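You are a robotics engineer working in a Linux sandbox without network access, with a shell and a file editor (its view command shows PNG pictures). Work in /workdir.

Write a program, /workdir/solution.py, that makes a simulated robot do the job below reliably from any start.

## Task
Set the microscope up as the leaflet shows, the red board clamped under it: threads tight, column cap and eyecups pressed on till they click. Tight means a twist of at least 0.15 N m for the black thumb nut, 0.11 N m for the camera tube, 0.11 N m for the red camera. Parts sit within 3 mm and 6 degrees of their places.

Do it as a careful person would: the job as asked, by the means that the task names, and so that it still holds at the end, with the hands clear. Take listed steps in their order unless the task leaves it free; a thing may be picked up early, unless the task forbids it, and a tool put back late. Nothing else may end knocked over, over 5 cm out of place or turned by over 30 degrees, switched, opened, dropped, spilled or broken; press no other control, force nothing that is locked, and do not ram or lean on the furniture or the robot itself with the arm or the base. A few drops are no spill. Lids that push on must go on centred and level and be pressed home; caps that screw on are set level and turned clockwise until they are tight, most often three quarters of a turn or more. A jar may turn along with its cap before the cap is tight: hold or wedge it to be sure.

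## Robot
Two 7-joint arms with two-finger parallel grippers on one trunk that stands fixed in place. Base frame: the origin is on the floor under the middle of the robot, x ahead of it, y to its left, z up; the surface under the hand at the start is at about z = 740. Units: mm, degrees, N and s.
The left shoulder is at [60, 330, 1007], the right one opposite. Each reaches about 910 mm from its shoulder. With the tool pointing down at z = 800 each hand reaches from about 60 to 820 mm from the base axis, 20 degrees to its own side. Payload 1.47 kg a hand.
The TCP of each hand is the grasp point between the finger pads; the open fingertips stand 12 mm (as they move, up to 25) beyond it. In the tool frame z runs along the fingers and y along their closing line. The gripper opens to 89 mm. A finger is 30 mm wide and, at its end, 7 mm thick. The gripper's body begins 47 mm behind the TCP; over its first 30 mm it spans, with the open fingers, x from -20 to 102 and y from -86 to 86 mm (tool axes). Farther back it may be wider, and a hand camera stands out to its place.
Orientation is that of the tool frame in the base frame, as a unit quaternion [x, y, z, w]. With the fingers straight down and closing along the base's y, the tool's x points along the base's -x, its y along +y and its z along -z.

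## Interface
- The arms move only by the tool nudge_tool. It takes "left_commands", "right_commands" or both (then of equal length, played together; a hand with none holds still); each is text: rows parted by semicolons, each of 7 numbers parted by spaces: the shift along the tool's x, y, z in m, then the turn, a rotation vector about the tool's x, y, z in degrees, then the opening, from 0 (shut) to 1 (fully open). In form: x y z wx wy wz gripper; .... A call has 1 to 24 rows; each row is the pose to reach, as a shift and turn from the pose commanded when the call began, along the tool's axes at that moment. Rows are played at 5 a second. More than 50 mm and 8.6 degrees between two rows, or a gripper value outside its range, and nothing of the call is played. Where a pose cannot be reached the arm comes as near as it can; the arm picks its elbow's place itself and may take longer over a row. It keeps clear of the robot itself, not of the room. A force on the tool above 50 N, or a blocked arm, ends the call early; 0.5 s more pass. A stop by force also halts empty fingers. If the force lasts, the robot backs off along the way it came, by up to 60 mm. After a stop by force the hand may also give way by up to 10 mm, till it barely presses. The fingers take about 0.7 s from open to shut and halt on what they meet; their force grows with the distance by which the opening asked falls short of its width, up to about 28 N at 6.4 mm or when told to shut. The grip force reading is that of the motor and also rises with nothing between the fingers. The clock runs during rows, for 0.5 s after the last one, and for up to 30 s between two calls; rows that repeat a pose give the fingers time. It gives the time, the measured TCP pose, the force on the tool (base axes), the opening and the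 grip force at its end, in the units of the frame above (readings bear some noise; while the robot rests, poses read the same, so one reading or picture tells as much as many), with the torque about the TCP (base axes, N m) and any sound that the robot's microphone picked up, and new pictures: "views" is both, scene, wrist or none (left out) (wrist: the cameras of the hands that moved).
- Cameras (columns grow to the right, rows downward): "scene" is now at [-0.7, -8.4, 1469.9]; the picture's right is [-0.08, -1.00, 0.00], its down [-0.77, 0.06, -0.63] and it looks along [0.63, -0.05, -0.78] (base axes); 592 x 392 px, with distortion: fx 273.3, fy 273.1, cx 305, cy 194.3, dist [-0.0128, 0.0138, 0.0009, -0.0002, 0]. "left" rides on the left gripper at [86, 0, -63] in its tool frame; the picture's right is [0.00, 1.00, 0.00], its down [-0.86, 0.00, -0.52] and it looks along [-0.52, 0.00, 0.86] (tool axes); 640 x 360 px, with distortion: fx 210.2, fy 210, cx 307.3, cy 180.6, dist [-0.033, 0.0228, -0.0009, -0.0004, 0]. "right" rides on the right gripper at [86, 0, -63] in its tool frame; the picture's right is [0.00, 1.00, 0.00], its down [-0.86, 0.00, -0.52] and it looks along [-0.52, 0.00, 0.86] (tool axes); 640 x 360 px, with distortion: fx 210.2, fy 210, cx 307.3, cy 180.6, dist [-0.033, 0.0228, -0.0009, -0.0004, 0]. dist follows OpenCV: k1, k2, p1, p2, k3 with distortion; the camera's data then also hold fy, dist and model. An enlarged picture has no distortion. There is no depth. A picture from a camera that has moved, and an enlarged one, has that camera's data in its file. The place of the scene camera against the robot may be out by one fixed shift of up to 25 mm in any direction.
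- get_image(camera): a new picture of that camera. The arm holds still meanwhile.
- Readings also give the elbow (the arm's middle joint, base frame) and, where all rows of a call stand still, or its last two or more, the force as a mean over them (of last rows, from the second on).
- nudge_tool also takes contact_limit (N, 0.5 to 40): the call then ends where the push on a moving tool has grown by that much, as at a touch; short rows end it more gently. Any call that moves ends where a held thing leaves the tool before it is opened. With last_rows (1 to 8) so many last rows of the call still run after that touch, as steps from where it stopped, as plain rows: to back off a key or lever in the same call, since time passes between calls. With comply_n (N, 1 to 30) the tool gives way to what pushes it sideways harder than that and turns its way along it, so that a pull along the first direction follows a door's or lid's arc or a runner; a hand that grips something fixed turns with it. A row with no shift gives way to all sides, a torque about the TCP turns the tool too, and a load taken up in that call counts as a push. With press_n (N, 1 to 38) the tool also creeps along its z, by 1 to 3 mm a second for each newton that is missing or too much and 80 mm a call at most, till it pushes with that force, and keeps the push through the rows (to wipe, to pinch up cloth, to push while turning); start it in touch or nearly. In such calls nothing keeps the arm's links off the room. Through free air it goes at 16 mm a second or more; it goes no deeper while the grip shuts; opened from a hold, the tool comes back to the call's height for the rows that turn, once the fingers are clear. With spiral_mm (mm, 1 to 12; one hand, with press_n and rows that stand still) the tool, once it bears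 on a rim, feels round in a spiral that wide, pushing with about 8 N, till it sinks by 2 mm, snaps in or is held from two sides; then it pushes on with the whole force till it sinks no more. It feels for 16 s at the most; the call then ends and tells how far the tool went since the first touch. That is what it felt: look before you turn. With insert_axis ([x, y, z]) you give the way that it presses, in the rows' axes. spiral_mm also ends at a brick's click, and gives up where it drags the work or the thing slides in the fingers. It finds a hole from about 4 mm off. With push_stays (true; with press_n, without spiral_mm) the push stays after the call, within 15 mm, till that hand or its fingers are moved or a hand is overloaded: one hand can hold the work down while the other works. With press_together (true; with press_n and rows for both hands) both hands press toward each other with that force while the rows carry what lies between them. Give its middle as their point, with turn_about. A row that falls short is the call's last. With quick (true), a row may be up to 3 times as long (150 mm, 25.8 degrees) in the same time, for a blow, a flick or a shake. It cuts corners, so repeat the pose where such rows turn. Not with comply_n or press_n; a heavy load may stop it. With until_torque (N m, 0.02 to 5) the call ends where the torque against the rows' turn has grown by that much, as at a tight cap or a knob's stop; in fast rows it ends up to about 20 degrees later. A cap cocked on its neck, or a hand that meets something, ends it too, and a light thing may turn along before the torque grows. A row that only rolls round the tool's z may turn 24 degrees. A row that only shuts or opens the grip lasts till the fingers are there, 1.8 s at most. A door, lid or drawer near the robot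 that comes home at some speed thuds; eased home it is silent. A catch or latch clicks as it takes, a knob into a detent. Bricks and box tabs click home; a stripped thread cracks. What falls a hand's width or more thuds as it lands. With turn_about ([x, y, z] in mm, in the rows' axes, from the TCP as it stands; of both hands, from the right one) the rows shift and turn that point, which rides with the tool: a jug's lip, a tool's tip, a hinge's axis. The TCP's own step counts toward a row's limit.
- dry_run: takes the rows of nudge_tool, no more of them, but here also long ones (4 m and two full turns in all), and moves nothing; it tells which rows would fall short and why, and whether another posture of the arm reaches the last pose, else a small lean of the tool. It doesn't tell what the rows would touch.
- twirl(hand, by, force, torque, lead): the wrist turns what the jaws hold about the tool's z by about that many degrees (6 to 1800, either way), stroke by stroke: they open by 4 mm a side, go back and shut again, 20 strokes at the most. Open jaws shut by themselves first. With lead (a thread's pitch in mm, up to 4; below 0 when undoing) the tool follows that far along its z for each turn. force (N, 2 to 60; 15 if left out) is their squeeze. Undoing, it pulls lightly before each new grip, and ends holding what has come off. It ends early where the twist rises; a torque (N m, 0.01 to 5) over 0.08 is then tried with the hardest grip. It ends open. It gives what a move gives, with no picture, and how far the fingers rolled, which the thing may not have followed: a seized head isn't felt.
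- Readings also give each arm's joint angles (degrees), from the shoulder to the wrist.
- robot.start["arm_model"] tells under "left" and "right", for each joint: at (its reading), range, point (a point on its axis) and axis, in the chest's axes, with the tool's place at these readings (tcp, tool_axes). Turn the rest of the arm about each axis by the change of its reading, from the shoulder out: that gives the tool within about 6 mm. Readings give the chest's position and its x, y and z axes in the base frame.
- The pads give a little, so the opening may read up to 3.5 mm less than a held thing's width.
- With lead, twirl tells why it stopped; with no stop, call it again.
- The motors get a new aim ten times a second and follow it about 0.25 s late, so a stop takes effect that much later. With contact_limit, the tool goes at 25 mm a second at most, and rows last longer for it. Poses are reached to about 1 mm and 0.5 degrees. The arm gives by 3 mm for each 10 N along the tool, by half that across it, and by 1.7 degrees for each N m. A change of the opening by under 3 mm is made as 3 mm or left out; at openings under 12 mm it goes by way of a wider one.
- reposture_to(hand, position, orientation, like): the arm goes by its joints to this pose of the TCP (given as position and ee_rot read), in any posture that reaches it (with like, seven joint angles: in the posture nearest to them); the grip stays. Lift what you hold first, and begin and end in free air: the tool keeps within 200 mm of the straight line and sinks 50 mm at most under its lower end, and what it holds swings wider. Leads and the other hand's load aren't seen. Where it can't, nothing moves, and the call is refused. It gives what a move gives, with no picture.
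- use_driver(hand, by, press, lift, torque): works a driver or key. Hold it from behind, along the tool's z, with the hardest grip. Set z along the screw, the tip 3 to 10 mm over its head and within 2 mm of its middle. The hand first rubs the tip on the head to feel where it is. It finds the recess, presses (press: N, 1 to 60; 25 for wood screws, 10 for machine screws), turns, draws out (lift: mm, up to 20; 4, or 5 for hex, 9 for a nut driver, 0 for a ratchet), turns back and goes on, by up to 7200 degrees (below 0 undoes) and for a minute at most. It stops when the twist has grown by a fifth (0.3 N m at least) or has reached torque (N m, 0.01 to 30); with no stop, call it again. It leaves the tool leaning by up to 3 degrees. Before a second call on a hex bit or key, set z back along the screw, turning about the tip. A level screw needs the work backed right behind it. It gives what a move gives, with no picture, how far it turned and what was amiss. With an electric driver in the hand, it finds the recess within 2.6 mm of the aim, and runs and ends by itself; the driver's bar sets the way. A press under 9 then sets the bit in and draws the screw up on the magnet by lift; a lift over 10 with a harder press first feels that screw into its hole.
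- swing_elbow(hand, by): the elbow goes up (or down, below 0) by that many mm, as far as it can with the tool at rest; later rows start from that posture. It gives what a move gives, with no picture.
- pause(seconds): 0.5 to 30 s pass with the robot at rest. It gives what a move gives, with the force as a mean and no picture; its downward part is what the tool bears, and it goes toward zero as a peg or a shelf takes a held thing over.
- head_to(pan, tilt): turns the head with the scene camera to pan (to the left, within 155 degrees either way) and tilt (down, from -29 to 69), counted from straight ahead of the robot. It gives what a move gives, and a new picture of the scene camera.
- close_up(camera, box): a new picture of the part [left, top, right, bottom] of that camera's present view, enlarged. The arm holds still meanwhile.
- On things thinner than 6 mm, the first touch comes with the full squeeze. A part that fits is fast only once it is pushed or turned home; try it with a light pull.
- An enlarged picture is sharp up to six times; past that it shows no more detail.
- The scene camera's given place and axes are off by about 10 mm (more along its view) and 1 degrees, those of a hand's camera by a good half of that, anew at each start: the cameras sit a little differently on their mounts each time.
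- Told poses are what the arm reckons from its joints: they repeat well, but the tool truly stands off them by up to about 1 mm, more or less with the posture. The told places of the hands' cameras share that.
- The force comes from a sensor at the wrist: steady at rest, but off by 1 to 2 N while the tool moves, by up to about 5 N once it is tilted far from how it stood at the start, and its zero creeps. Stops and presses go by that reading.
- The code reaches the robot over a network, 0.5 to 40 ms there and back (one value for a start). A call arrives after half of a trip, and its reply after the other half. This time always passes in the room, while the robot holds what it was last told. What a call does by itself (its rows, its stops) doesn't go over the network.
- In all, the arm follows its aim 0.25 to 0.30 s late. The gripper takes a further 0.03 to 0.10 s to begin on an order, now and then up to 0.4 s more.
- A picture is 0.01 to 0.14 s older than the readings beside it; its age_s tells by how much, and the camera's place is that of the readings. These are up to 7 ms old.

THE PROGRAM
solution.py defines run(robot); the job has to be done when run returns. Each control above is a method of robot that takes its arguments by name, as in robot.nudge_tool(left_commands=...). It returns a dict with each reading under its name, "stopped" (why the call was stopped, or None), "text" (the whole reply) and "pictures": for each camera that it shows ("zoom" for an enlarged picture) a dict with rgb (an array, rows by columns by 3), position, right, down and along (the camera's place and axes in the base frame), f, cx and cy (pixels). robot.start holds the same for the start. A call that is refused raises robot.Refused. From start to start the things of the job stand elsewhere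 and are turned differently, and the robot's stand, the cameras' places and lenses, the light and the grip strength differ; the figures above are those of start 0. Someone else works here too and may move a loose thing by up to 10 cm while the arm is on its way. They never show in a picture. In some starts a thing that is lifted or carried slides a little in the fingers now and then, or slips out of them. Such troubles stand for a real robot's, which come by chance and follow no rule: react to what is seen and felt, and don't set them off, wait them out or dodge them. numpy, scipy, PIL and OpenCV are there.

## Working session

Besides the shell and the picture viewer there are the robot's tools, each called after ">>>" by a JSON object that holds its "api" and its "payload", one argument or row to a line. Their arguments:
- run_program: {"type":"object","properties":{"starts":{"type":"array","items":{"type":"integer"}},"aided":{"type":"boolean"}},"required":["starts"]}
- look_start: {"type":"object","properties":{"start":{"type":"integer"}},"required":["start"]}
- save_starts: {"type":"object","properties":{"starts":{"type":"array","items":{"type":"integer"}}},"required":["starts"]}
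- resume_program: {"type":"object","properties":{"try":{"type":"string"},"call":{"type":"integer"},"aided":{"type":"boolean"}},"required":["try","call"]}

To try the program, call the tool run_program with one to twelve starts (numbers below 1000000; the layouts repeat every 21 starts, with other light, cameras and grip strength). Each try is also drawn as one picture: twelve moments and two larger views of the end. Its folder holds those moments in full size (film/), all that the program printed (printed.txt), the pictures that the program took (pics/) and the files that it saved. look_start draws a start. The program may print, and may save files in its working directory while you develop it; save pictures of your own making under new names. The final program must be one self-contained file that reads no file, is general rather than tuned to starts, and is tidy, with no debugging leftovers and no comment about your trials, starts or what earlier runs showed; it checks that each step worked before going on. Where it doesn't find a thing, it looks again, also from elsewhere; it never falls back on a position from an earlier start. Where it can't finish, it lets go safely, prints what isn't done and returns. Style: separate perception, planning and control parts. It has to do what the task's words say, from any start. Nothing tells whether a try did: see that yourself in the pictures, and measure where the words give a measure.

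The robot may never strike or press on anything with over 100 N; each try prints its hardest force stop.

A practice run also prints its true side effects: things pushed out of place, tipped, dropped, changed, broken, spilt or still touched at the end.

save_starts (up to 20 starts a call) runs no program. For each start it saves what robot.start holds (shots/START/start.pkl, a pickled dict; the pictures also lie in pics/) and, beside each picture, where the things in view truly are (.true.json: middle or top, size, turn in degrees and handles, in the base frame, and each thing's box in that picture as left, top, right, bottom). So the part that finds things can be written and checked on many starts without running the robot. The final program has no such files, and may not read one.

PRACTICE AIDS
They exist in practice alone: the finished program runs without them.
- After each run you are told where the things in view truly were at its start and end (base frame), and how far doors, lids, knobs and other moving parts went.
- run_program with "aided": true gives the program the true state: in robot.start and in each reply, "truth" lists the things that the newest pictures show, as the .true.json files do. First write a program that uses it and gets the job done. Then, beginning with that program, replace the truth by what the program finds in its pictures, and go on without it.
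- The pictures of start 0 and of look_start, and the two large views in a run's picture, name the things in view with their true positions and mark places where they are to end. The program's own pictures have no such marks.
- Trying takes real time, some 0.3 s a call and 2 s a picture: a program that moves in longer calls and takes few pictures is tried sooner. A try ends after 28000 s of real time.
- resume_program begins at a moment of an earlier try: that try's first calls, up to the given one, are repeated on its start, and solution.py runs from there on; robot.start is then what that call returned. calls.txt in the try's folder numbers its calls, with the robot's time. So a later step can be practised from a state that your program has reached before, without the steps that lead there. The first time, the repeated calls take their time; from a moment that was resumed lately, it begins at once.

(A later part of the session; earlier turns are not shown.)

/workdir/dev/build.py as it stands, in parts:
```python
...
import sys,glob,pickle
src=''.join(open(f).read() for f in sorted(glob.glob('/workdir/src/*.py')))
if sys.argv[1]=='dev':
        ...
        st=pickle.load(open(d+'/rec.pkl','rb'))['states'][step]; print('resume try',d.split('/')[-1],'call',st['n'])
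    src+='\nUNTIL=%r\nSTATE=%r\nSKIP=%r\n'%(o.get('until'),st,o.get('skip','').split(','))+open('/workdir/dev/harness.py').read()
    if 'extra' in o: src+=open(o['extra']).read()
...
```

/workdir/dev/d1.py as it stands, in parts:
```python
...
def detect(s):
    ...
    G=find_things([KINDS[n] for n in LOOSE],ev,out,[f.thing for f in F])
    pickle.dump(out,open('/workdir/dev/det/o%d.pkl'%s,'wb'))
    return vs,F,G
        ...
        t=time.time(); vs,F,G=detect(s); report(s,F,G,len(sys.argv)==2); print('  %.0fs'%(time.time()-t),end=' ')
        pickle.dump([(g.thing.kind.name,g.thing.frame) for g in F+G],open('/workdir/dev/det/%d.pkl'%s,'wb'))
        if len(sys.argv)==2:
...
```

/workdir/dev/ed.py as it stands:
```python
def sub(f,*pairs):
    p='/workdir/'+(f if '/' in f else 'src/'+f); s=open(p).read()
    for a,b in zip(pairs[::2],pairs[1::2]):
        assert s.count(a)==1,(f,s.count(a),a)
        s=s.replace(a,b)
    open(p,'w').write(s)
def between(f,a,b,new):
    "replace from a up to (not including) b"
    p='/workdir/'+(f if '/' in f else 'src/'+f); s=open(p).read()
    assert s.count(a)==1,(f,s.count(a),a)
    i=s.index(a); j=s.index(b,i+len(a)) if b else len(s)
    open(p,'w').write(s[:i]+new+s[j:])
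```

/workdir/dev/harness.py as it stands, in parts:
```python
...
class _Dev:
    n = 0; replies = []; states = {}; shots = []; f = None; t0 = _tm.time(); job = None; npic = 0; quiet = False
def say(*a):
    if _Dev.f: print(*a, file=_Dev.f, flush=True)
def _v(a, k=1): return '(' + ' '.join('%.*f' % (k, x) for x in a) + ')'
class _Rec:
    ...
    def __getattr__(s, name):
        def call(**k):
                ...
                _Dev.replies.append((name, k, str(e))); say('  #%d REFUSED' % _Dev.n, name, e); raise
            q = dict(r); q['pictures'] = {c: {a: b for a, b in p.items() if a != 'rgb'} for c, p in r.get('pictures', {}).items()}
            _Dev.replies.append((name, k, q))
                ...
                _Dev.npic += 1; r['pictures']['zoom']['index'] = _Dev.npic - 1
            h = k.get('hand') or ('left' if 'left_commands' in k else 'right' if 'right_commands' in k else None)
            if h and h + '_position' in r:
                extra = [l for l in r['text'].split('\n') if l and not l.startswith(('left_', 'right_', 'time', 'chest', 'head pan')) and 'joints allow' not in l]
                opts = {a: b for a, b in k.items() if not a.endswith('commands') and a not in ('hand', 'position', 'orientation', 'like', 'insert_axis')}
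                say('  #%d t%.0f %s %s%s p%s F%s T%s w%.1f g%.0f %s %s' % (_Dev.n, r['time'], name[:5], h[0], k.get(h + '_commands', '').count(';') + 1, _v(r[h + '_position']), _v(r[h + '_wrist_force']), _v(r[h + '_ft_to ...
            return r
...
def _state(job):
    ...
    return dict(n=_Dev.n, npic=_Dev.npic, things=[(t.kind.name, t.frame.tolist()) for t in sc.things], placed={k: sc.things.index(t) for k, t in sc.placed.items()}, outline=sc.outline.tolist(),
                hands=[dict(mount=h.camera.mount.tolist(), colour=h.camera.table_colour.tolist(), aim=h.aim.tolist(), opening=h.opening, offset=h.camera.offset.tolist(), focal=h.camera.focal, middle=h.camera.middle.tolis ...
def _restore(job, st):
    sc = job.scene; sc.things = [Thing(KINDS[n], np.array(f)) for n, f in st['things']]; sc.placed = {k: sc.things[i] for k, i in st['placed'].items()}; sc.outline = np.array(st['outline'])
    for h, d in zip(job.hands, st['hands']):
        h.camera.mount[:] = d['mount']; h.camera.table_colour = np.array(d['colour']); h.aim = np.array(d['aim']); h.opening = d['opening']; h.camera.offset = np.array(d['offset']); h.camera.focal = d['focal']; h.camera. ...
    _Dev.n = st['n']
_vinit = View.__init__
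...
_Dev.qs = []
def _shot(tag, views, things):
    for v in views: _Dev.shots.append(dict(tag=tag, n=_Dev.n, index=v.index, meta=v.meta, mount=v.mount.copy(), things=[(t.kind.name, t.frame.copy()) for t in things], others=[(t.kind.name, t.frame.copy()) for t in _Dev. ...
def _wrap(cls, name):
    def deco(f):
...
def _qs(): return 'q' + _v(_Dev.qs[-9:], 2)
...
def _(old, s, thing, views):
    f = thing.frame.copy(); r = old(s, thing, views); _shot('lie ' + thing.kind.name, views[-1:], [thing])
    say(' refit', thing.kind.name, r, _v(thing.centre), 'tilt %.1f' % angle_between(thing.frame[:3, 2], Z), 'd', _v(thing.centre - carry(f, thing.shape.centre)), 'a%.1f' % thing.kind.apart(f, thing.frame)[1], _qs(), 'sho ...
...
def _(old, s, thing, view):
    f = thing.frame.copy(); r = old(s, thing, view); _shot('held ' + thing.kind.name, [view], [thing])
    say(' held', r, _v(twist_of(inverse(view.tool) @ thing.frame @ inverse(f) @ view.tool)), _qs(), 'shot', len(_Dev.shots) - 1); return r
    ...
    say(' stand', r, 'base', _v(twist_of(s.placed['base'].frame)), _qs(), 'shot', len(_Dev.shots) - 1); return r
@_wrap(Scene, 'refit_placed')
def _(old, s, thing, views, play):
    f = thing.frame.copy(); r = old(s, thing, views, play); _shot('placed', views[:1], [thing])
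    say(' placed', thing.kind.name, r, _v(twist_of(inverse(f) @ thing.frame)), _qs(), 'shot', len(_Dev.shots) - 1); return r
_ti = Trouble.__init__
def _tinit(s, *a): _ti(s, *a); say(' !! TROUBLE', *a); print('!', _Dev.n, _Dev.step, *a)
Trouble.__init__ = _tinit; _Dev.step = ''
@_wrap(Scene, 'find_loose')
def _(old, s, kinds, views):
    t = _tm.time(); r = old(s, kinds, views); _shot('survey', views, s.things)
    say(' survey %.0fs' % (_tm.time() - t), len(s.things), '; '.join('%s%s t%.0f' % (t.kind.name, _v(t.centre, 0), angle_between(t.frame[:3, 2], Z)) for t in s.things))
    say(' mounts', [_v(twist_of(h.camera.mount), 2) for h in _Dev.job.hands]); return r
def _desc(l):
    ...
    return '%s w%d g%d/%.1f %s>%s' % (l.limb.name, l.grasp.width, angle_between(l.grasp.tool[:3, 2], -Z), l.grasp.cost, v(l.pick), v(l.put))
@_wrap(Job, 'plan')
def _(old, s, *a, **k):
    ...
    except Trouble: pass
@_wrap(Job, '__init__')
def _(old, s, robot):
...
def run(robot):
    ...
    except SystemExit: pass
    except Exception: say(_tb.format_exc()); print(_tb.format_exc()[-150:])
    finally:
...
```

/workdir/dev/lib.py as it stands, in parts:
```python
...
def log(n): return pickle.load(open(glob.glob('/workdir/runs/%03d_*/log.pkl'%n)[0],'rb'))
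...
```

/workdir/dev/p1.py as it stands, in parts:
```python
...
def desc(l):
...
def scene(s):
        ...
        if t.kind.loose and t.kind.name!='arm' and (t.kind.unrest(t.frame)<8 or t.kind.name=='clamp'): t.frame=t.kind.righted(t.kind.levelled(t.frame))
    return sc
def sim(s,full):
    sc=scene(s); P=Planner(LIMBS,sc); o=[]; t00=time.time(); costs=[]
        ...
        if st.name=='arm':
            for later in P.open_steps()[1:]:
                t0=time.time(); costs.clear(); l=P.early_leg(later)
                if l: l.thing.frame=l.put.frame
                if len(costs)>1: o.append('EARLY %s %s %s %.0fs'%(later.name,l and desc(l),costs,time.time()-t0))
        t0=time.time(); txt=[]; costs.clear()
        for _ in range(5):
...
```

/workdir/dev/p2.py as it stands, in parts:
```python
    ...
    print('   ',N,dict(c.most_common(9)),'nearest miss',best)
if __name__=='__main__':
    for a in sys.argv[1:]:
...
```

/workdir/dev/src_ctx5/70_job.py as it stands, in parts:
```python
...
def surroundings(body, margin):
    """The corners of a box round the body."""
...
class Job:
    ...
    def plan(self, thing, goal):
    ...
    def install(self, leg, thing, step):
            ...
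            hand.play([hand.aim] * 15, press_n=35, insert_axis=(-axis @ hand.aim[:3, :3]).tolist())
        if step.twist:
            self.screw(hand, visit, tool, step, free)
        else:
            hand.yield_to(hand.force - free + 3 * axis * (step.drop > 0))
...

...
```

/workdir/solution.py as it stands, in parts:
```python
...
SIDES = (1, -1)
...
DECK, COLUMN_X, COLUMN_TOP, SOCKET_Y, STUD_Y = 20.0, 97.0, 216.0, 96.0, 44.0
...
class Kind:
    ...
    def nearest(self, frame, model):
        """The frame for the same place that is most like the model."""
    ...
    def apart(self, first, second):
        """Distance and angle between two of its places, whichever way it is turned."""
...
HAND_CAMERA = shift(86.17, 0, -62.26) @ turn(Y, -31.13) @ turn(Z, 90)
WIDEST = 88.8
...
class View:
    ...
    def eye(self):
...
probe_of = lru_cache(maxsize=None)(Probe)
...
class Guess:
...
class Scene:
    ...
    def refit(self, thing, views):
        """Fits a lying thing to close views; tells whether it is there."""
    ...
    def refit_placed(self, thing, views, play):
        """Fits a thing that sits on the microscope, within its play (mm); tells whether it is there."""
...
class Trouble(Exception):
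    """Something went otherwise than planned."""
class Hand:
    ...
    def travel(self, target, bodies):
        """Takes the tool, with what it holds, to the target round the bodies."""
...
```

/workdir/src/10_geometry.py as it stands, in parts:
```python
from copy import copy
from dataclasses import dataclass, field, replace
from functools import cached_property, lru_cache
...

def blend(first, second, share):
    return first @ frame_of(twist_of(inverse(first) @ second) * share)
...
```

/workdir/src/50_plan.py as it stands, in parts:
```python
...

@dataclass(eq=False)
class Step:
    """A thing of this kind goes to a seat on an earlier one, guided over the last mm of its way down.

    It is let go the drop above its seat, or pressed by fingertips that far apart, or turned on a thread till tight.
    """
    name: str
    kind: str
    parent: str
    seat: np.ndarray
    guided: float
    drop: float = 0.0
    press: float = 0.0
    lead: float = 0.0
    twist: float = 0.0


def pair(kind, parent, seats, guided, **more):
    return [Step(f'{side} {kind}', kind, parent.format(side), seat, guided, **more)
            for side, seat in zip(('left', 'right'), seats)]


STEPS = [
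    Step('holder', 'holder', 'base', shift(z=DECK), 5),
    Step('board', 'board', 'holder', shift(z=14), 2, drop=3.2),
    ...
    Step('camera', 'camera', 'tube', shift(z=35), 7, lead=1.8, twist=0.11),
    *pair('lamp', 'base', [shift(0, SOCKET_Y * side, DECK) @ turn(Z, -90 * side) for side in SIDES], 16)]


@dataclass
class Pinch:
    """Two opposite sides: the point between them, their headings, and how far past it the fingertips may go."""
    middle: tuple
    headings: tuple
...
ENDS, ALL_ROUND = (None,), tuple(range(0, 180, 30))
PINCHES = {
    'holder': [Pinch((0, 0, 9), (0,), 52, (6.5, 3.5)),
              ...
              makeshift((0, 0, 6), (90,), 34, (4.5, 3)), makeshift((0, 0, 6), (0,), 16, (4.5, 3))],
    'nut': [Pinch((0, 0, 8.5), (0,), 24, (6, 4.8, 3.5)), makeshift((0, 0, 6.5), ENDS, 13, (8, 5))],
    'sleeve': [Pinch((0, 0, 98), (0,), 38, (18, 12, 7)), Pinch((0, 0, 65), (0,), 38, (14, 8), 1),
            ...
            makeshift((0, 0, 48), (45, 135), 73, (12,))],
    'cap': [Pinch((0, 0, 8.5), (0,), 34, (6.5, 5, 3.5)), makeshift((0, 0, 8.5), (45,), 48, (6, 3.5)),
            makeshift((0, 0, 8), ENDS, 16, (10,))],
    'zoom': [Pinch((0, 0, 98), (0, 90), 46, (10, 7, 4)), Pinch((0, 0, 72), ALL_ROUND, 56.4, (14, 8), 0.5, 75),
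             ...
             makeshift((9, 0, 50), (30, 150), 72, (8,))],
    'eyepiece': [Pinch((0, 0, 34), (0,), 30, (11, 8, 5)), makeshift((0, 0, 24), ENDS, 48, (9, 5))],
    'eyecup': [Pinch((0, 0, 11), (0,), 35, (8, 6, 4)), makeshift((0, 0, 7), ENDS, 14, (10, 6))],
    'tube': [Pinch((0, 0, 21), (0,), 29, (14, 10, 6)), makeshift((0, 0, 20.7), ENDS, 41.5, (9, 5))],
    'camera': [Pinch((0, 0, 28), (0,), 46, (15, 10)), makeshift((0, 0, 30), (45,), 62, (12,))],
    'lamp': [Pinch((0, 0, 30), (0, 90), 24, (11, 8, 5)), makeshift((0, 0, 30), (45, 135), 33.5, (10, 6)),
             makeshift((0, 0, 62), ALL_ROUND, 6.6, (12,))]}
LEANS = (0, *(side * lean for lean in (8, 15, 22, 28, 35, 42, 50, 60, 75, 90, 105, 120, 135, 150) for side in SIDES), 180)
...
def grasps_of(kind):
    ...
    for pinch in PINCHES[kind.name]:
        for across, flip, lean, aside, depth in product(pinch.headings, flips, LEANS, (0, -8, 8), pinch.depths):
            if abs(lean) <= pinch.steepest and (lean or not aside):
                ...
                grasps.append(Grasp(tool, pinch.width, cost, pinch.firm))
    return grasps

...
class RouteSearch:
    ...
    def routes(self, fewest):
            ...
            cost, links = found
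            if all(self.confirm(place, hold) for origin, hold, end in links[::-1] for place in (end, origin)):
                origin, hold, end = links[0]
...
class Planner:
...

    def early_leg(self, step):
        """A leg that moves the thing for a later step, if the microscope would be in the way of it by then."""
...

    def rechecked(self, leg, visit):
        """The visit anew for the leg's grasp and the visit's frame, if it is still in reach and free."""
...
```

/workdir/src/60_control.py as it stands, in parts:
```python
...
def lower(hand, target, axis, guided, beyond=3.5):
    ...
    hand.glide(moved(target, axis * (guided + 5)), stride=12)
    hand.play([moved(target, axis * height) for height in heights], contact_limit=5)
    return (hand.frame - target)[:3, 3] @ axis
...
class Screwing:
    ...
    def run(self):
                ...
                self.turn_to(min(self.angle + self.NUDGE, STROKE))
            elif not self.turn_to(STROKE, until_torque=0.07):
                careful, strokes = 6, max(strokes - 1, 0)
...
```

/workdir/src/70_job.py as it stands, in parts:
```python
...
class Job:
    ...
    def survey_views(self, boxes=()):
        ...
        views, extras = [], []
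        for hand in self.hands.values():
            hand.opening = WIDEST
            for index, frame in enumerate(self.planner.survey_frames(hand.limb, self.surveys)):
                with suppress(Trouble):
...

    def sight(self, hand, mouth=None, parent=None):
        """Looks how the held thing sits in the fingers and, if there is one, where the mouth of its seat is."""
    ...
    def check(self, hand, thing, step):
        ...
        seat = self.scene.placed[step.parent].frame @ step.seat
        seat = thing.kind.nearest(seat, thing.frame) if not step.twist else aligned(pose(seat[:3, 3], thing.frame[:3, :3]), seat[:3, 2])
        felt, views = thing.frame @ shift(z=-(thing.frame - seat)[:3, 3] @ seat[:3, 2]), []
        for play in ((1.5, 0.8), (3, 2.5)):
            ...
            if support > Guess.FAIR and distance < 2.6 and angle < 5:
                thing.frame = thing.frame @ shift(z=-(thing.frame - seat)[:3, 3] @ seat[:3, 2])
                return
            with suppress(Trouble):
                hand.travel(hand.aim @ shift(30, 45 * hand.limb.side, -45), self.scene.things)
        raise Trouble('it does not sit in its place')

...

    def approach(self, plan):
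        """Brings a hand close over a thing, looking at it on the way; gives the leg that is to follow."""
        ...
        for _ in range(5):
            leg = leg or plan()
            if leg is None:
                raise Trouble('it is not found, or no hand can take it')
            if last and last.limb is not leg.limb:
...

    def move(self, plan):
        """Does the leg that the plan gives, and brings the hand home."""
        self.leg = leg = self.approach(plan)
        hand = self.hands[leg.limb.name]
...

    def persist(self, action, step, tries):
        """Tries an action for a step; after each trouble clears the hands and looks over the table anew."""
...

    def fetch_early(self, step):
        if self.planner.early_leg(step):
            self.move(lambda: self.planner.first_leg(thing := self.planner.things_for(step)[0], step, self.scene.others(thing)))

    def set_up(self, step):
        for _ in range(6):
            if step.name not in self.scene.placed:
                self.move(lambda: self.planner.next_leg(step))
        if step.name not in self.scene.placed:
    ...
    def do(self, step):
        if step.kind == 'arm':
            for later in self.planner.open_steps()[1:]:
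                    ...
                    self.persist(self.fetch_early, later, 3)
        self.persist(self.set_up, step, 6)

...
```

```bash
cd /workdir/dev; export OMP_NUM_THREADS=1 OPENBLAS_NUM_THREADS=1
tail -n 22 /tmp/pb.txt | grep -v "^   tube\|EARLY tube tube" | cut -c1-200 | sed -n '1,200p' | grep -A6 "^17\|^19"; grep "^10" /tmp/pa.txt
python3 - <<'E'
from ed import *
between('50_plan.py',"@dataclass\nclass Pinch:","PINCHES = {",'''@dataclass
class Pinch:
    """Two opposite sides: the point between them, the line across, and how far past it the fingertips may go."""
    middle: tuple
    headings: tuple
    width: float
    depths: tuple
    cost: float = 0.0
    steepest: float = 180.0
    firm: bool = True
    slants: tuple = (0,)


def makeshift(middle, headings, width, depths):
    """A pinch that is good enough only to move a thing to a better place."""
    return Pinch(middle, headings, width, depths, 5, 60, False)


def by_ends(length, depths):
    return Pinch((0, 0, length / 2), (90,), length, depths, 5, 30, False, (90, -90))


ALL_ROUND = tuple(range(0, 180, 30))
''')
sub('50_plan.py',"makeshift((0, 0, 6.5), ENDS, 13, (8, 5))]","makeshift((0, 0, 8.5), (0,), 24, (1.5,)), by_ends(13, (8, 5))]",
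"""makeshift((0, 0, 8.5), (45,), 48, (6, 3.5)),
            makeshift((0, 0, 8), ENDS, 16, (10,))]""","""makeshift((0, 0, 8.5), (45,), 48, (6, 3.5)),
            makeshift((0, 0, 8.5), (0,), 34, (0.5,)), by_ends(16, (10,))]""",
"makeshift((0, 0, 24), ENDS, 48, (9, 5))","by_ends(48, (9, 5))",
"makeshift((0, 0, 7), ENDS, 14, (10, 6))","makeshift((0, 0, 11), (0,), 35, (2,)), by_ends(14, (10, 6))",
"makeshift((0, 0, 20.7), ENDS, 41.5, (9, 5))]","by_ends(41.5, (9, 5)),\n             Pinch((0, 0, 19), (90,), 47, (9, 5), 9, 150, False, (40, -40))]")
between('50_plan.py',"        for across, flip, lean, aside, depth in product(","    return grasps",'''        for across, flip, slant in product(pinch.headings, flips, pinch.slants):
            closing = pose(pinch.middle) @ turn(Z, across - 90 + flip) @ turn(X, slant)
            for lean, aside, depth in product(LEANS, (0, -8, 8), pinch.depths):
                if abs(lean) <= pinch.steepest:
                    tool = closing @ turn(Y, 180 + lean) @ shift(-aside, 0, depth - fingertip(pinch.width))
                    cost = min(abs(lean) / 25, 3) + 0.12 * (pinch.depths[0] - depth) + abs(aside) * (0.04 if lean else 0.2)
                    grasps.append(Grasp(tool, pinch.width, pinch.cost + cost, pinch.firm))
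''')
sub('dev/p1.py',"    return sc\n","        if t.kind.loose: sc.settle(t,t.centre+Z)\n    return sc\n")
E
python3 p2.py 16:nut 1:eyecup 11:cap 13:tube 10:lamp 9:lamp
```

```text
17 [602.  60.] [6, 6, 5, 5, 6, 6] 286s 
   EARLY left lamp None [inf, inf] 95s
   arm: arm l g22/0.9 (719,457 l12 r35 o66)>(440,64 l22 r133 o66) | arm l g14/0.6 (440,64 l14 r116 o66)>(698,60 l15 r205 o59) [inf, 10.0, 1.3] 4s
   left lamp: lamp r g34/2.1 (790,-227 l35 r137 o31)>(602,156 l35 r231 o31) [inf, inf, 6.9] 60s
   right lamp: NO ROUTE [inf, inf] 41s
18 [604.  60.] [6, 6, 5, 5, 6, 6] 96s 
   right clamp: NO ROUTE [inf, inf, inf, inf, inf, inf, inf, inf] 2s
10 [603. -39.] [6, 6, 5, 5, 6, 6] 84s 
16 nut [ 439. -346.  747.] z [-0. -0.  1.] yaw -34 base -140.0 [('tray', [517.0, -438.0, 749.0])]
    1664 {'r:tray': 136, 'l:tray': 8, 'r:cap': 3, 'r:ok7': 2, 'r:table': 1} nearest miss (np.float64(-0.6), 'r:', 'tray', '', 24, 8)
16 nut [ 439. -625.  747.] z [-0. -0.  1.] yaw -1 base -140.0 [('tray', [517.0, -438.0, 749.0])]
    1635 {'r:ok7': 41, 'r:ok15': 19, 'r:ok27': 18, 'r:ok0': 18, 'r:ok14': 16, 'r:ok21': 11, 'r:ok34': 9, 'r:ok22': 9, 'r:ok59': 3} nearest miss (inf,)
1 eyecup [ 466. -256.  753.] z [-0. -0.  1.] yaw -18 base -40.0 [('tray', [504.0, -347.0, 749.0]), ('board', [541.0, -252.0, 755.0])]
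    4087 {'r:tray': 55, 'l:tray': 24, 'r:ok7': 10, 'r:ok27': 7, 'l:ok7': 7, 'r:ok14': 4, 'r:ok15': 4, 'r:ok22': 4, 'r:ok0': 4} nearest miss (np.float64(-1.2), 'r:', 'tray', '/arm', 35, 22)
1 eyecup [ 815. -485.  747.] z [-0. -0.  1.] yaw -10 base -40.0 [('leaflet', [956.0, -298.0, 870.0])]
    421 {'r:ok34': 27, 'r:ok27': 26, 'r:lamp': 22, 'r:ok22': 15, 'r:ok21': 14, 'r:ok14': 10, 'r:ok15': 10, 'r:ok42': 6, 'r:ok49': 6} nearest miss (np.float64(0.7), 'r:', 'lamp', '', 35, 35)
11 cap [ 482. -169.  754.] z [-0.  0.  1.] yaw 87 base 60.0 [('tray', [515.0, -241.0, 749.0]), ('board', [551.0, -145.0, 755.0])]
    1128 {'r:tray': 39, 'l:tray': 22, 'r:ok0': 12, 'r:tray/arm': 10, 'l:ok0': 10, 'r:ok15': 9, 'r:ok7': 9, 'l:ok7': 7, 'r:ok14': 5} nearest miss (np.float64(-1.6), 'l:', 'tray', '/arm', 48, 15)
13 tube [824.  91. 754.] z [0.91 0.42 0.  ] yaw -102 base 59.0 [('leaflet', [935.0, -163.0, 870.0])]
    72 {'l:ok89': 41, 'l:base': 17, 'l:zoom': 8, 'r:base': 2, 'l:table': 2, 'l:ok101': 2} nearest miss (np.float64(11.7), 'l:', 'zoom', '', 41.5, 66)
10 lamp [ 732. -210.  786.] z [-0.  0.  1.] yaw 58 base -39.0 [('base', [638.0, -39.0, 849.0]), ('holder', [656.0, -284.0, 758.0])]
    799 {'r:self': 91, 'r:holder': 7, 'l:base': 6, 'r:ok27': 5, 'r:base': 5, 'r:ok49': 5, 'r:ok42': 5, 'r:ok21': 4, 'l:self': 4} nearest miss (np.float64(-0.5), 'r:', 'holder', '', 24, 60)
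10 lamp [ 819. -143.  786.] z [-0. -0.  1.] yaw 122 base -39.0 []
    275 {'r:self': 113, 'r:lamp': 31, 'r:base': 2, 'r:table': 2, 'r:ok34': 1, 'r:ok42': 1} nearest miss (np.float64(5.9), 'r:', 'lamp', '', 33.5, 42)
9 lamp [ 759. -120.  786.] z [-0.  0.  1.] yaw -139 base 61.0 [('holder', [674.0, -164.0, 758.0])]
    673 {'r:self': 95, 'l:self': 25, 'r:ok49': 5, 'l:base': 5, 'r:base': 5, 'r:holder': 2, 'l:base/arm': 2, 'r:ok59': 2, 'r:ok42': 2} nearest miss (np.float64(1.5), 'r:', 'holder', '', 24, 60)
9 lamp [825. -56. 786.] z [-0.  0.  1.] yaw -115 base 61.0 [('leaflet', [951.0, -236.0, 870.0]), ('lamp', [759.0, -120.0, 786.0])]
    224 {'r:self': 74, 'r:lamp': 22, 'l:self': 21, 'l:base': 20, 'r:base': 9, 'r:table': 2, 'r:holder': 1, 'l:table': 1} nearest miss (np.float64(5.1), 'r:', 'lamp', '', 24, 42)
```

```bash
cd /workdir/dev; export OMP_NUM_THREADS=1 OPENBLAS_NUM_THREADS=1; pkill -f p1.py
python3 - <<'E'
from ed import *
sub('10_geometry.py',"from copy import copy\n","from contextlib import suppress\nfrom copy import copy\n")
sub('50_plan.py',"makeshift((0, 0, 62), ALL_ROUND, 6.6, (12,))]}","makeshift((0, 0, 62), ALL_ROUND, 6.6, (12,)), makeshift((25, 0, 80), (90,), 18, (12, 8))]}",
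"            if all(self.confirm(place, hold) for origin, hold, end in links[::-1] for place in (end, origin)):",
"            calls = sorted((place, hold) for origin, hold, end in links for place in (origin, end))\n            if all(self.confirm(place, hold) for place, hold in calls):",
'''    *pair('lamp', 'base', [shift(0, SOCKET_Y * side, DECK) @ turn(Z, -90 * side) for side in SIDES], 16)]
''','''    *pair('lamp', 'base', [shift(0, SOCKET_Y * side, DECK) @ turn(Z, -90 * side) for side in SIDES], 16)]


def family(name):
    """The name of a step's thing, and those of all that it bears."""
    return [name, *(member for step in STEPS if step.parent == name for member in family(step.name))]
''')
between('50_plan.py',"    def early_leg(","    def rechecked(",'''    def is_pressing(self, step):
        """Whether the thing for a later step should be moved now, as the microscope will be in the way by then."""
        steps, goal = self.open_steps(), self.goal_of(step)
        gone = [thing for earlier in steps[:steps.index(step)] for thing in self.things_for(earlier)[:1]]
        for thing in self.things_for(step)[:1]:
            bodies = self.scene.others(thing, *gone)
            cost = self.route(thing, [goal], [*bodies, *goal.crowd])[0]
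            return cost > self.EASY and (np.isinf(cost) or cost > self.route(thing, [goal], bodies)[0] + 1)
        return False

    def early_leg(self, step):
        for thing in self.things_for(step)[:1]:
            return self.first_leg(thing, step, self.scene.others(thing))

    def viewpoint(self, thing, limbs, shunned=None):
        """An arm, and a free frame of its tool from which the thing is in open view, and not as from the shunned eye."""
        frames = np.array([pose(thing.centre) @ turn(Z, yaw) @ turn(Y, 180 - lean) @ shift(z=-thing.shape.radius - 85)
                           for yaw in range(0, 360, 20) for lean in range(-30, 61, 15)])
        eyes, others, offers = (frames @ HAND_CAMERA)[:, :3, 3], self.scene.others(thing), []
        points = carry(thing.frame, probe_of(thing.shape, 50).points[:3].T)
        for limb in limbs:
            room = clearance(limb.balls(frames, hand_balls(WIDEST, 12)), self.scene.things, 30)
            costs = limb.strain(frames) + 2 * excess(-room, -30, -10)
            if shunned is not None:
                costs += 6 * unit(eyes - thing.centre) @ unit(shunned - thing.centre)
            for index in np.argsort(costs)[:min(12, np.isfinite(costs).sum())]:
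                hidden = np.any([other.hides(points, eyes[index]) for other in others], axis=0).mean()
                offers.append((costs[index] + 8 * hidden, limb, frames[index]))
        return min(offers, key=lambda offer: offer[0], default=(np.inf, None, None))[1:]

''')
sub('50_plan.py',"def is_pressing(","def is_urgent(")
sub('70_job.py','''    def sight(self, hand, mouth''','''    def look_at(self, thing, limbs, shunned=None):
        """A close view of the thing from a place of its own, as a list that is empty if there is no such place."""
        limb, frame = self.planner.viewpoint(thing, limbs, shunned)
        if limb is None:
            return []
        hand = self.hands[limb.name]
        hand.opening = WIDEST
        hand.travel(frame, self.scene.things)
        return [hand.view_of(surroundings(thing, 15))]

    def inspect(self, step):
        """Looks closely at the things for a step that have been seen only from afar."""
        for thing in set(self.planner.things_for(step)) - self.scene.sighted:
            views = self.look_at(thing, self.planner.limbs)
            if views and not self.scene.refit(thing, views):
                self.scene.things.remove(thing)
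            for hand in self.hands.values():
                self.go_home(hand)

    def sight(self, hand, mouth''')
between('70_job.py',"        felt, views = thing.frame @","        raise Trouble('it does not sit",'''        felt, views = self.lowered(thing.frame, seat), [hand.view_of(surroundings(thing, 15))]
        for play in ((1.5, 0.8), (3, 2.5)):
            thing.frame = felt
            if play[0] > 2:
                views += self.look_at(thing, [hand.limb], views[0].eye)
            support = self.scene.refit_placed([thing], views, play)
            distance, angle = thing.kind.apart(thing.frame, seat)
            if support > Guess.FAIR and distance < 2.6 and angle < 5:
                thing.frame = self.lowered(thing.frame, seat)
                return
''')
sub('70_job.py',"self.lowered(thing.frame, seat), [","level_with(thing.frame, seat), [","thing.frame = self.lowered(thing.frame, seat)","thing.frame = level_with(thing.frame, seat)",
"        thing.frame = thing.frame @ shift(z=-(thing.frame - seat)[:3, 3] @ seat[:3, 2])\n        target","        thing.frame = level_with(thing.frame, seat)\n        target",
"        seat = thing.kind.nearest(seat, thing.frame) if not step.twist else aligned(pose(seat[:3, 3], thing.frame[:3, :3]), seat[:3, 2])\n",
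"        if step.twist:\n            seat = seat @ turn(Z, heading(thing.frame[:3, 0] @ seat[:3, :3]))\n",
'''            leg = leg or plan()
            if leg is None:
                raise''','''            leg = leg or plan(step)
            if leg is None:
                self.clear_hands()
                self.inspect(step)
                leg = plan(step)
            if leg is None:
                raise''',"def approach(self, plan):","def approach(self, plan, step):","def move(self, plan):","def move(self, plan, step):","self.approach(plan)","self.approach(plan, step)",
"self.move(lambda: self.planner.next_leg(step))","self.move(self.planner.next_leg, step)",
'''                for hand in self.hands.values():
                    self.clear(hand)
                if not left''','''                self.clear_hands()
                if not left''',
'''    def persist(''','''    def clear_hands(self):
        for hand in self.hands.values():
            self.clear(hand)

    def persist(''')
between('70_job.py',"    def fetch_early(","    def set_up(",'''    def fetch_early(self, step):
        if self.planner.early_leg(step):
            self.move(self.planner.early_leg, step)

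''')
between('70_job.py',"        if step.kind == 'arm':","        self.persist(self.set_up",'''        urgent = self.planner.open_steps()[1:] if step.kind == 'arm' else []
        for _ in range(2):
            urgent = [later for later in urgent if self.planner.is_urgent(later)]
            for later in urgent[::-1]:
                with suppress(Trouble):
                    self.persist(self.fetch_early, later, 3)
            urgent = [later for later in urgent if not self.scene.sighted & set(self.planner.things_for(later)[:1])]
''')
sub('10_geometry.py','''def blend(''','''def level_with(frame, model):
    """The frame shifted along the model's z to the model's height."""
    return moved(frame, model[:3, 2] * ((model - frame)[:3, 3] @ model[:3, 2]))


def blend(''')
sub('dev/p1.py','''            for later in P.open_steps()[1:]:
                t0=time.time(); costs.clear(); l=P.early_leg(later)
                if l: l.thing.frame=l.put.frame
                if len(costs)>1: o.append('EARLY %s %s %s %.0fs'%(later.name,l and desc(l),costs,time.time()-t0))
''','''            U=P.open_steps()[1:]
            for _ in range(2):
                U=[u for u in U if P.is_urgent(u)]; V=[]
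                for later in U[::-1]:
                    t0=time.time(); costs.clear(); l=P.early_leg(later)
                    if l: l.thing.frame=l.put.frame
                    else: V.append(later)
                    o.append('EARLY %s %s %s %.0fs'%(later.name,l and desc(l),costs,time.time()-t0))
                U=V
''')
# harness
between('dev/harness.py',"def _shot(","def _wrap(",'''def _shot(tag, views, things, prior=None):
    for v in views: _Dev.shots.append(dict(tag=tag, n=_Dev.n, index=v.index, meta=v.meta, mount=v.mount.copy(), colour=v.camera.table_colour, prior=prior, things=[(t.kind.name, t.frame.copy()) for t in things], others=[(t.kind.name, t.frame.copy()) for t in _Dev.job.scene.others(*things)]))
''')
sub('dev/harness.py',"_shot('lie ' + thing.kind.name, views[-1:], [thing])","_shot('lie ' + thing.kind.name, views[-1:], [thing], (f, len(views)))",
"_shot('held ' + thing.kind.name, [view], [thing])","_shot('held ' + thing.kind.name, [view], [thing], f)",
"            if h and h + '_position' in r:","            if h and h + '_position' in r and not _Dev.hush:","npic = 0; quiet = False","npic = 0; quiet = False; hush = False",
"say(' survey %.0fs' % (_tm.time() - t), len(s.things),","say(' survey %.0fs' % (_tm.time() - t), r, len(s.things),",
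"'; '.join('%s%s t%.0f' % (t.kind.name, _v(t.centre, 0), angle_between(t.frame[:3, 2], Z)) for t in s.things))","'; '.join('%s%s t%.0f' % (t.kind.name, _v(t.centre, 0), angle_between(t.frame[:3, 2], Z)) for t in s.things if t not in s.placed.values()), 'shot', len(_Dev.shots) - 1)",
"for h in _Dev.job.hands])","for h in _Dev.job.hands.values()])","for h in job.hands])","for h in job.hands.values()], surveys=job.surveys)","zip(job.hands, st['hands'])","zip(job.hands.values(), st['hands'])","    _Dev.n = st['n']","    _Dev.n = st['n']; job.surveys = st.get('surveys', 1)",
"print('!', _Dev.n, _Dev.step, *a)","0","Trouble.__init__ = _tinit;","Trouble.__init__ = _tinit\ndef print(*a, _p=print): _p(_Dev.n, *a)\n",
"\n _Dev.step = ''","\n_Dev.step = ''")
between('dev/harness.py',"@_wrap(Scene, 'refit_placed')","_ti = ",'''@_wrap(Scene, 'refit_placed')
def _(old, s, things, views, play):
    thing = things[0]; f = thing.frame.copy(); r = old(s, things, views, play); _shot('placed', views[-1:] if play[0] > 2 else views[:1], things, f)
    say(' placed', thing.kind.name, _v(twist_of(inverse(f) @ thing.frame)), _qs(), 'shot', len(_Dev.shots) - 1); return r
''')
between('dev/harness.py',"@_wrap(Job, 'plan')","@_wrap(Job, '__init__')",'''@_wrap(Planner, 'first_leg')
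def _(old, s, thing, *a, **k):
    t = _tm.time(); r = old(s, thing, *a, **k); say(' plan %.1fs' % (_tm.time() - t), thing.kind.name, r and _desc(r)); return r
_lower = lower
def lower(*a):
    r = _lower(*a); say(' lower left %.1f' % r); return r
_insert = insert
def insert(hand, target, axis, *a):
    r = _insert(hand, target, axis, *a); say(' insert', r, _v(hand.frame[:3, 3] - target[:3, 3])); return r
@_wrap(Screwing, 'run')
def _(old, s):
    _Dev.hush = True; s.log = []; n = _Dev.n; z = s.start.copy()
    try: return old(s)
    finally:
        _Dev.hush = False; say(' screw calls %d-%d' % (n, _Dev.n), 'strokes', len(s.log), 'angle %.0f' % s.angle, 'went', _v(carry(inverse(z), s.start[:3, 3])), 'twists', ' '.join('%.0f' % (100 * t) for t in s.twists[-60:]), 'F', ' '.join(s.log[:2] + s.log[-3:]))
@_wrap(Screwing, 'regrip')
def _(old, s):
    s.log.append(_v(s.hand.force - s.free, 0)); return old(s)
@_wrap(Job, 'check')
def _(old, s, hand, thing, step):
    f = thing.frame.copy(); seat = s.scene.placed[step.parent].frame @ step.seat; lw = globals()['level_with']; seen = []
    def spy(a, b): seen.append(a); return lw(a, b)
    globals()['level_with'] = spy
    try: return old(s, hand, thing, step)
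    finally:
        globals()['level_with'] = lw; g = seen[-1] if len(seen) > 1 else thing.frame
        say(' check', 'felt', _v(twist_of(inverse(seat) @ thing.kind.nearest(f, seat))), 'seen', _v(twist_of(inverse(seat) @ thing.kind.nearest(g, seat))), 'at', _v(thing.centre))
@_wrap(Job, 'do')
def _(old, s, step):
    if step.name in s.scene.placed: return True
    _Dev.step = step.name; _Dev.states.setdefault(step.name, _state(s)); say('== %s  call %d  real %.0fs' % (step.name, _Dev.n, _tm.time() - _Dev.t0))
    if step.name == UNTIL: raise SystemExit
    return old(s, step)
''')
sub('dev/harness.py',"    except Exception: say(_tb.format_exc()); print(_tb.format_exc()[-150:])","    except Exception: say(_tb.format_exc()); print(_tb.format_exc()[-300:])")
E
python3 build.py dev; python3 -m pyflakes ../solution.py 2>/dev/null | grep -v redefinition | head; timeout 500 python3 p1.py 17 13 | cut -c1-220
```

```text
17 [602.  60.] [6, 6, 5, 5, 6, 6] 99s 
   EARLY left lamp lamp r g27/6.4 (803,18 l28 r171 o25)>(467,130 l28 r165 o32) [18.8] 10s
   EARLY tube tube r g59/3.4 (511,-464 l29 r127 o43)>(465,0 l59 r74 o43) [13.9] 4s
   arm: arm l g21/0.9 (719,457 l12 r215 o66)>(647,-144 l21 r156 o66) | arm r g27/1.1 (647,-144 l27 r66 o66)>(698,60 l28 r217 o59) [inf, 12.8, 4.5] 7s
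13 [602.  59.] [6, 6, 5, 5, 6, 6] 82s 
   EARLY left lamp lamp r g27/1.4 (744,-191 l28 r160 o38)>(465,-55 l27 r224 o38) [10.2] 5s
   EARLY tube tube l g89/5.6 (805,82 l51 r119 o55)>(445,400 l6 r76 o55) [30.5] 7s
   tube: tube l g59/3.4 (445,400 l29 r172 o43)>(465,50 l59 r82 o43) | tube l g7/0.3 (465,50 l7 r152 o43)>(618,58 l8 r207 o36) [inf, 14.0, 1.3] 9s
```

```bash
cd /workdir/dev; export OMP_NUM_THREADS=1 OPENBLAS_NUM_THREADS=1
cat > mock.py <<'E'
"""mock.py START [seed]: control flow against a kinematic mock with stubbed perception; with a seed, random troubles"""
import sys,glob,pickle,numpy as np,os
os.chdir('/tmp')
ns={'UNTIL':None,'STATE':None,'__name__':'__main__'}
for f in sorted(glob.glob('/workdir/src/*.py')): exec(compile(open(f).read(),f,'exec'),ns)
globals().update({k:v for k,v in ns.items() if k[0]!='_'})
s=int(sys.argv[1]); rng=np.random.default_rng(int(sys.argv[2])) if len(sys.argv)>2 else None
def odd(p): return rng is not None and rng.random()<p
W=[]
def ff(sc,v,f):
    T=[Thing(KINDS[n],f) for n,f in pickle.load(open('/workdir/dev/det/%d.pkl'%s,'rb'))]; sc.outline=pickle.load(open('/workdir/dev/det/o%d.pkl'%s,'rb'))
    sc.things=list(T); sc.placed={'base':[t for t in T if t.kind.name=='base'][0]}
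    for t in T:
        if t.kind.loose:
            if t.kind.name!='arm' and t.kind.unrest(t.frame)<8: t.frame=t.kind.righted(t.kind.levelled(t.frame))
            sc.settle(t,t.centre+Z); W.append((t,t.frame))
def fl(sc,k,v):
    for t,f in W:
        if t not in sc.things: t.frame=f; sc.things.append(t)
    return True
def rf(sc,t,v): sc.sighted.add(t); return not odd(.03)
Scene.find_fixtures=ff; Scene.find_loose=fl; Scene.refit=rf; Scene.refit_held=lambda *a:not odd(.1); Scene.refit_stand=lambda *a:not odd(.03); Scene.refit_placed=lambda *a:0.1 if odd(.15) else .8
class Refused(Exception): pass
class Fake:
    Refused=Refused
    def __init__(s):
        s.p={'left':shift(344,186,1105)@DOWN,'right':shift(437,-152,1016)@DOWN}; s.w={'left':88.8,'right':88.8}; s.t=0; s.turned=0; s.start=s.reply(); s.start['pictures']={n:dict(f=210,cx=320,cy=180,position=(s.p[n]@HAND_CAMERA)[:3,3]) for n in s.p}
    def reply(s,text='',stopped=None):
        r=dict(text=text,stopped=stopped,time=s.t)
        for n,p in s.p.items(): r.update({n+'_position':p[:3,3],n+'_ee_rot':Rotation.from_matrix(p[:3,:3]).as_quat(),n+'_wrist_force':[0,0,0],n+'_ft_torque':[0,0,max(0,s.turned-500)*.003*(s.w[n]<50)],n+'_grip_width':s.w[n],n+'_grip_force':0})
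        return r
    def nudge_tool(s,**k):
        n='left' if 'left_commands' in k else 'right'; R=np.array([r.split() for r in k[n+'_commands'].split(';')],float); assert len(R)<=24
        F=[pose()]+[frame_of(r[:6]*(1000,1000,1000,1,1,1)) for r in R]
        for a,b in zip(F,F[1:]): d,g=gap(a,b); assert d<=50 and g<=8.6,(d,g)
        job=ns['_Dev'].job; s.t+=.5+.2*len(R); stop=None; text='heard: snap' if k.get('press_n',0)>20 else ''
        if 'contact_limit' in k and job.hands[n].load and job.leg.put.station.step and R[-1,2]>0.004 and k['contact_limit']==5: F=F[:-4]; stop='touch'
        if 'contact_limit' in k and odd(.03): F=F[:1]; stop='touch'
        s.p[n]=s.p[n]@F[-1]; s.w[n]=R[-1,6]*WIDEST or job.leg.grasp.width
        if 'until_torque' in k: s.turned+=85
        elif s.turned and not R[-1,6]: s.turned+=3
        if R[-1,6]>.9: s.turned=0
        if job.hands[n].load and odd(.01): text=stop='the held thing left the tool'
        return s.reply(text,stop)
    def reposture_to(s,**k): return s.reply()
    def close_up(s,camera,box):
        c=s.p[camera]@HAND_CAMERA; return dict(text='',pictures={'zoom':dict(rgb=np.zeros((360,640,3),np.uint8),f=600,cx=320,cy=180,position=c[:3,3],right=c[:3,0],down=c[:3,1],along=c[:3,2])})
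exec(compile(open('/workdir/dev/harness.py').read(),'harness','exec'),ns)
ns['_Dev'].f=open('/tmp/mock.log','w'); ns['_Dev'].quiet=True; F=Fake(); ns['run'](F); print('robot time',F.t)
E
(timeout 570 python3 mock.py 0 > /tmp/m0.txt 2>&1; grep -A14 Traceback /tmp/mock.log | tail -20; cat /tmp/m0.txt | tail)
```

```text
During handling of the above exception, another exception occurred:

Traceback (most recent call last):
  File "/workdir/dev/mock.py", line 49, in <module>
    ns['_Dev'].f=open('/tmp/mock.log','w'); ns['_Dev'].quiet=True; F=Fake(); ns['run'](F); print('robot time',F.t)
                                                                             ~~~~~~~~~^^^
  File "harness", line 134, in run
  File "harness", line 9, in say
TypeError: print() got an unexpected keyword argument 'file'
```

```bash
cd /workdir/dev; export OMP_NUM_THREADS=1 OPENBLAS_NUM_THREADS=1
python3 - <<'E'
from ed import *
sub('dev/harness.py',"if _Dev.f: print(*a, file=_Dev.f, flush=True)","if _Dev.f: _print(*a, file=_Dev.f, flush=True)","def print(*a, _p=print): _p(_Dev.n, *a)","_print = print\ndef print(*a): _print(_Dev.n, *a)")
sub('dev/mock.py',"open('/tmp/mock.log','w')","open('/tmp/mock%s.log'%''.join(sys.argv[2:]),'w')")
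E
(timeout 570 python3 mock.py 3 1 > /tmp/m1.txt 2>&1 &) ; timeout 570 python3 mock.py 0 > /tmp/m0.txt 2>&1; grep -A24 Traceback /tmp/mock.log | tail -12; tail /tmp/m0.txt; sleep 100; tail -30 /tmp/m1.txt
```

```text
Traceback (most recent call last):
  File "harness", line 133, in run
  File "/workdir/src/70_job.py", line 310, in run
    job.do(step)
    ~~~~~~^^^^^^
  File "harness", line 54, in new
  File "harness", line 119, in _
  File "harness", line 33, in _state
AttributeError: 'NoneType' object has no attribute 'tolist'

  File "/workdir/src/70_job.py", line 310, in run
    job.do(step)
    ~~~~~~^^^^^^
  File "harness", line 54, in new
  File "harness", line 119, in _
  File "harness", line 33, in _state
AttributeError: 'NoneType' object has no attribute 'tolist'

36 calls 36 placed 0 real 1s
robot time 31.199999999999996
36 cent call last):
  File "harness", line 133, in run
  File "/workdir/src/70_job.py", line 310, in run
    job.do(step)
    ~~~~~~^^^^^^
  File "harness", line 54, in new
  File "harness", line 119, in _
  File "harness", line 33, in _state
AttributeError: 'NoneType' object has no attribute 'tolist'

36 calls 36 placed 0 real 1s
robot time 31.199999999999996
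```

```bash
cd /workdir/dev; export OMP_NUM_THREADS=1 OPENBLAS_NUM_THREADS=1
sed -i "s/^def ff(sc,v,f):/def ff(sc,v,f):\n    for x in v: x.camera.table_colour=np.ones(3)/" mock.py
(timeout 570 python3 mock.py 3 1 > /tmp/m1.txt 2>&1 &) ; timeout 570 python3 mock.py 0 > /tmp/m0.txt 2>&1; grep -A24 Traceback /tmp/mock.log | tail -8; tail -5 /tmp/m0.txt; while pgrep -f mock.py >/dev/null; do sleep 3; done; tail -30 /tmp/m1.txt
```

```text
613 The microscope is set up.
613 calls 613 placed 19 real 145s
robot time 881.9000000000029
116 right clamp: the microscope is not where it was
441 left eyepiece: it does not come free
685 left lamp: it is not where it was
757 right lamp: it does not sit in its place
796 right lamp: it is not where it was
852 The microscope is set up.
852 calls 852 placed 19 real 180s
robot time 1225.8000000000036
```

```bash
cd /workdir/dev; python3 build.py dev
```

```text
(no output)
```

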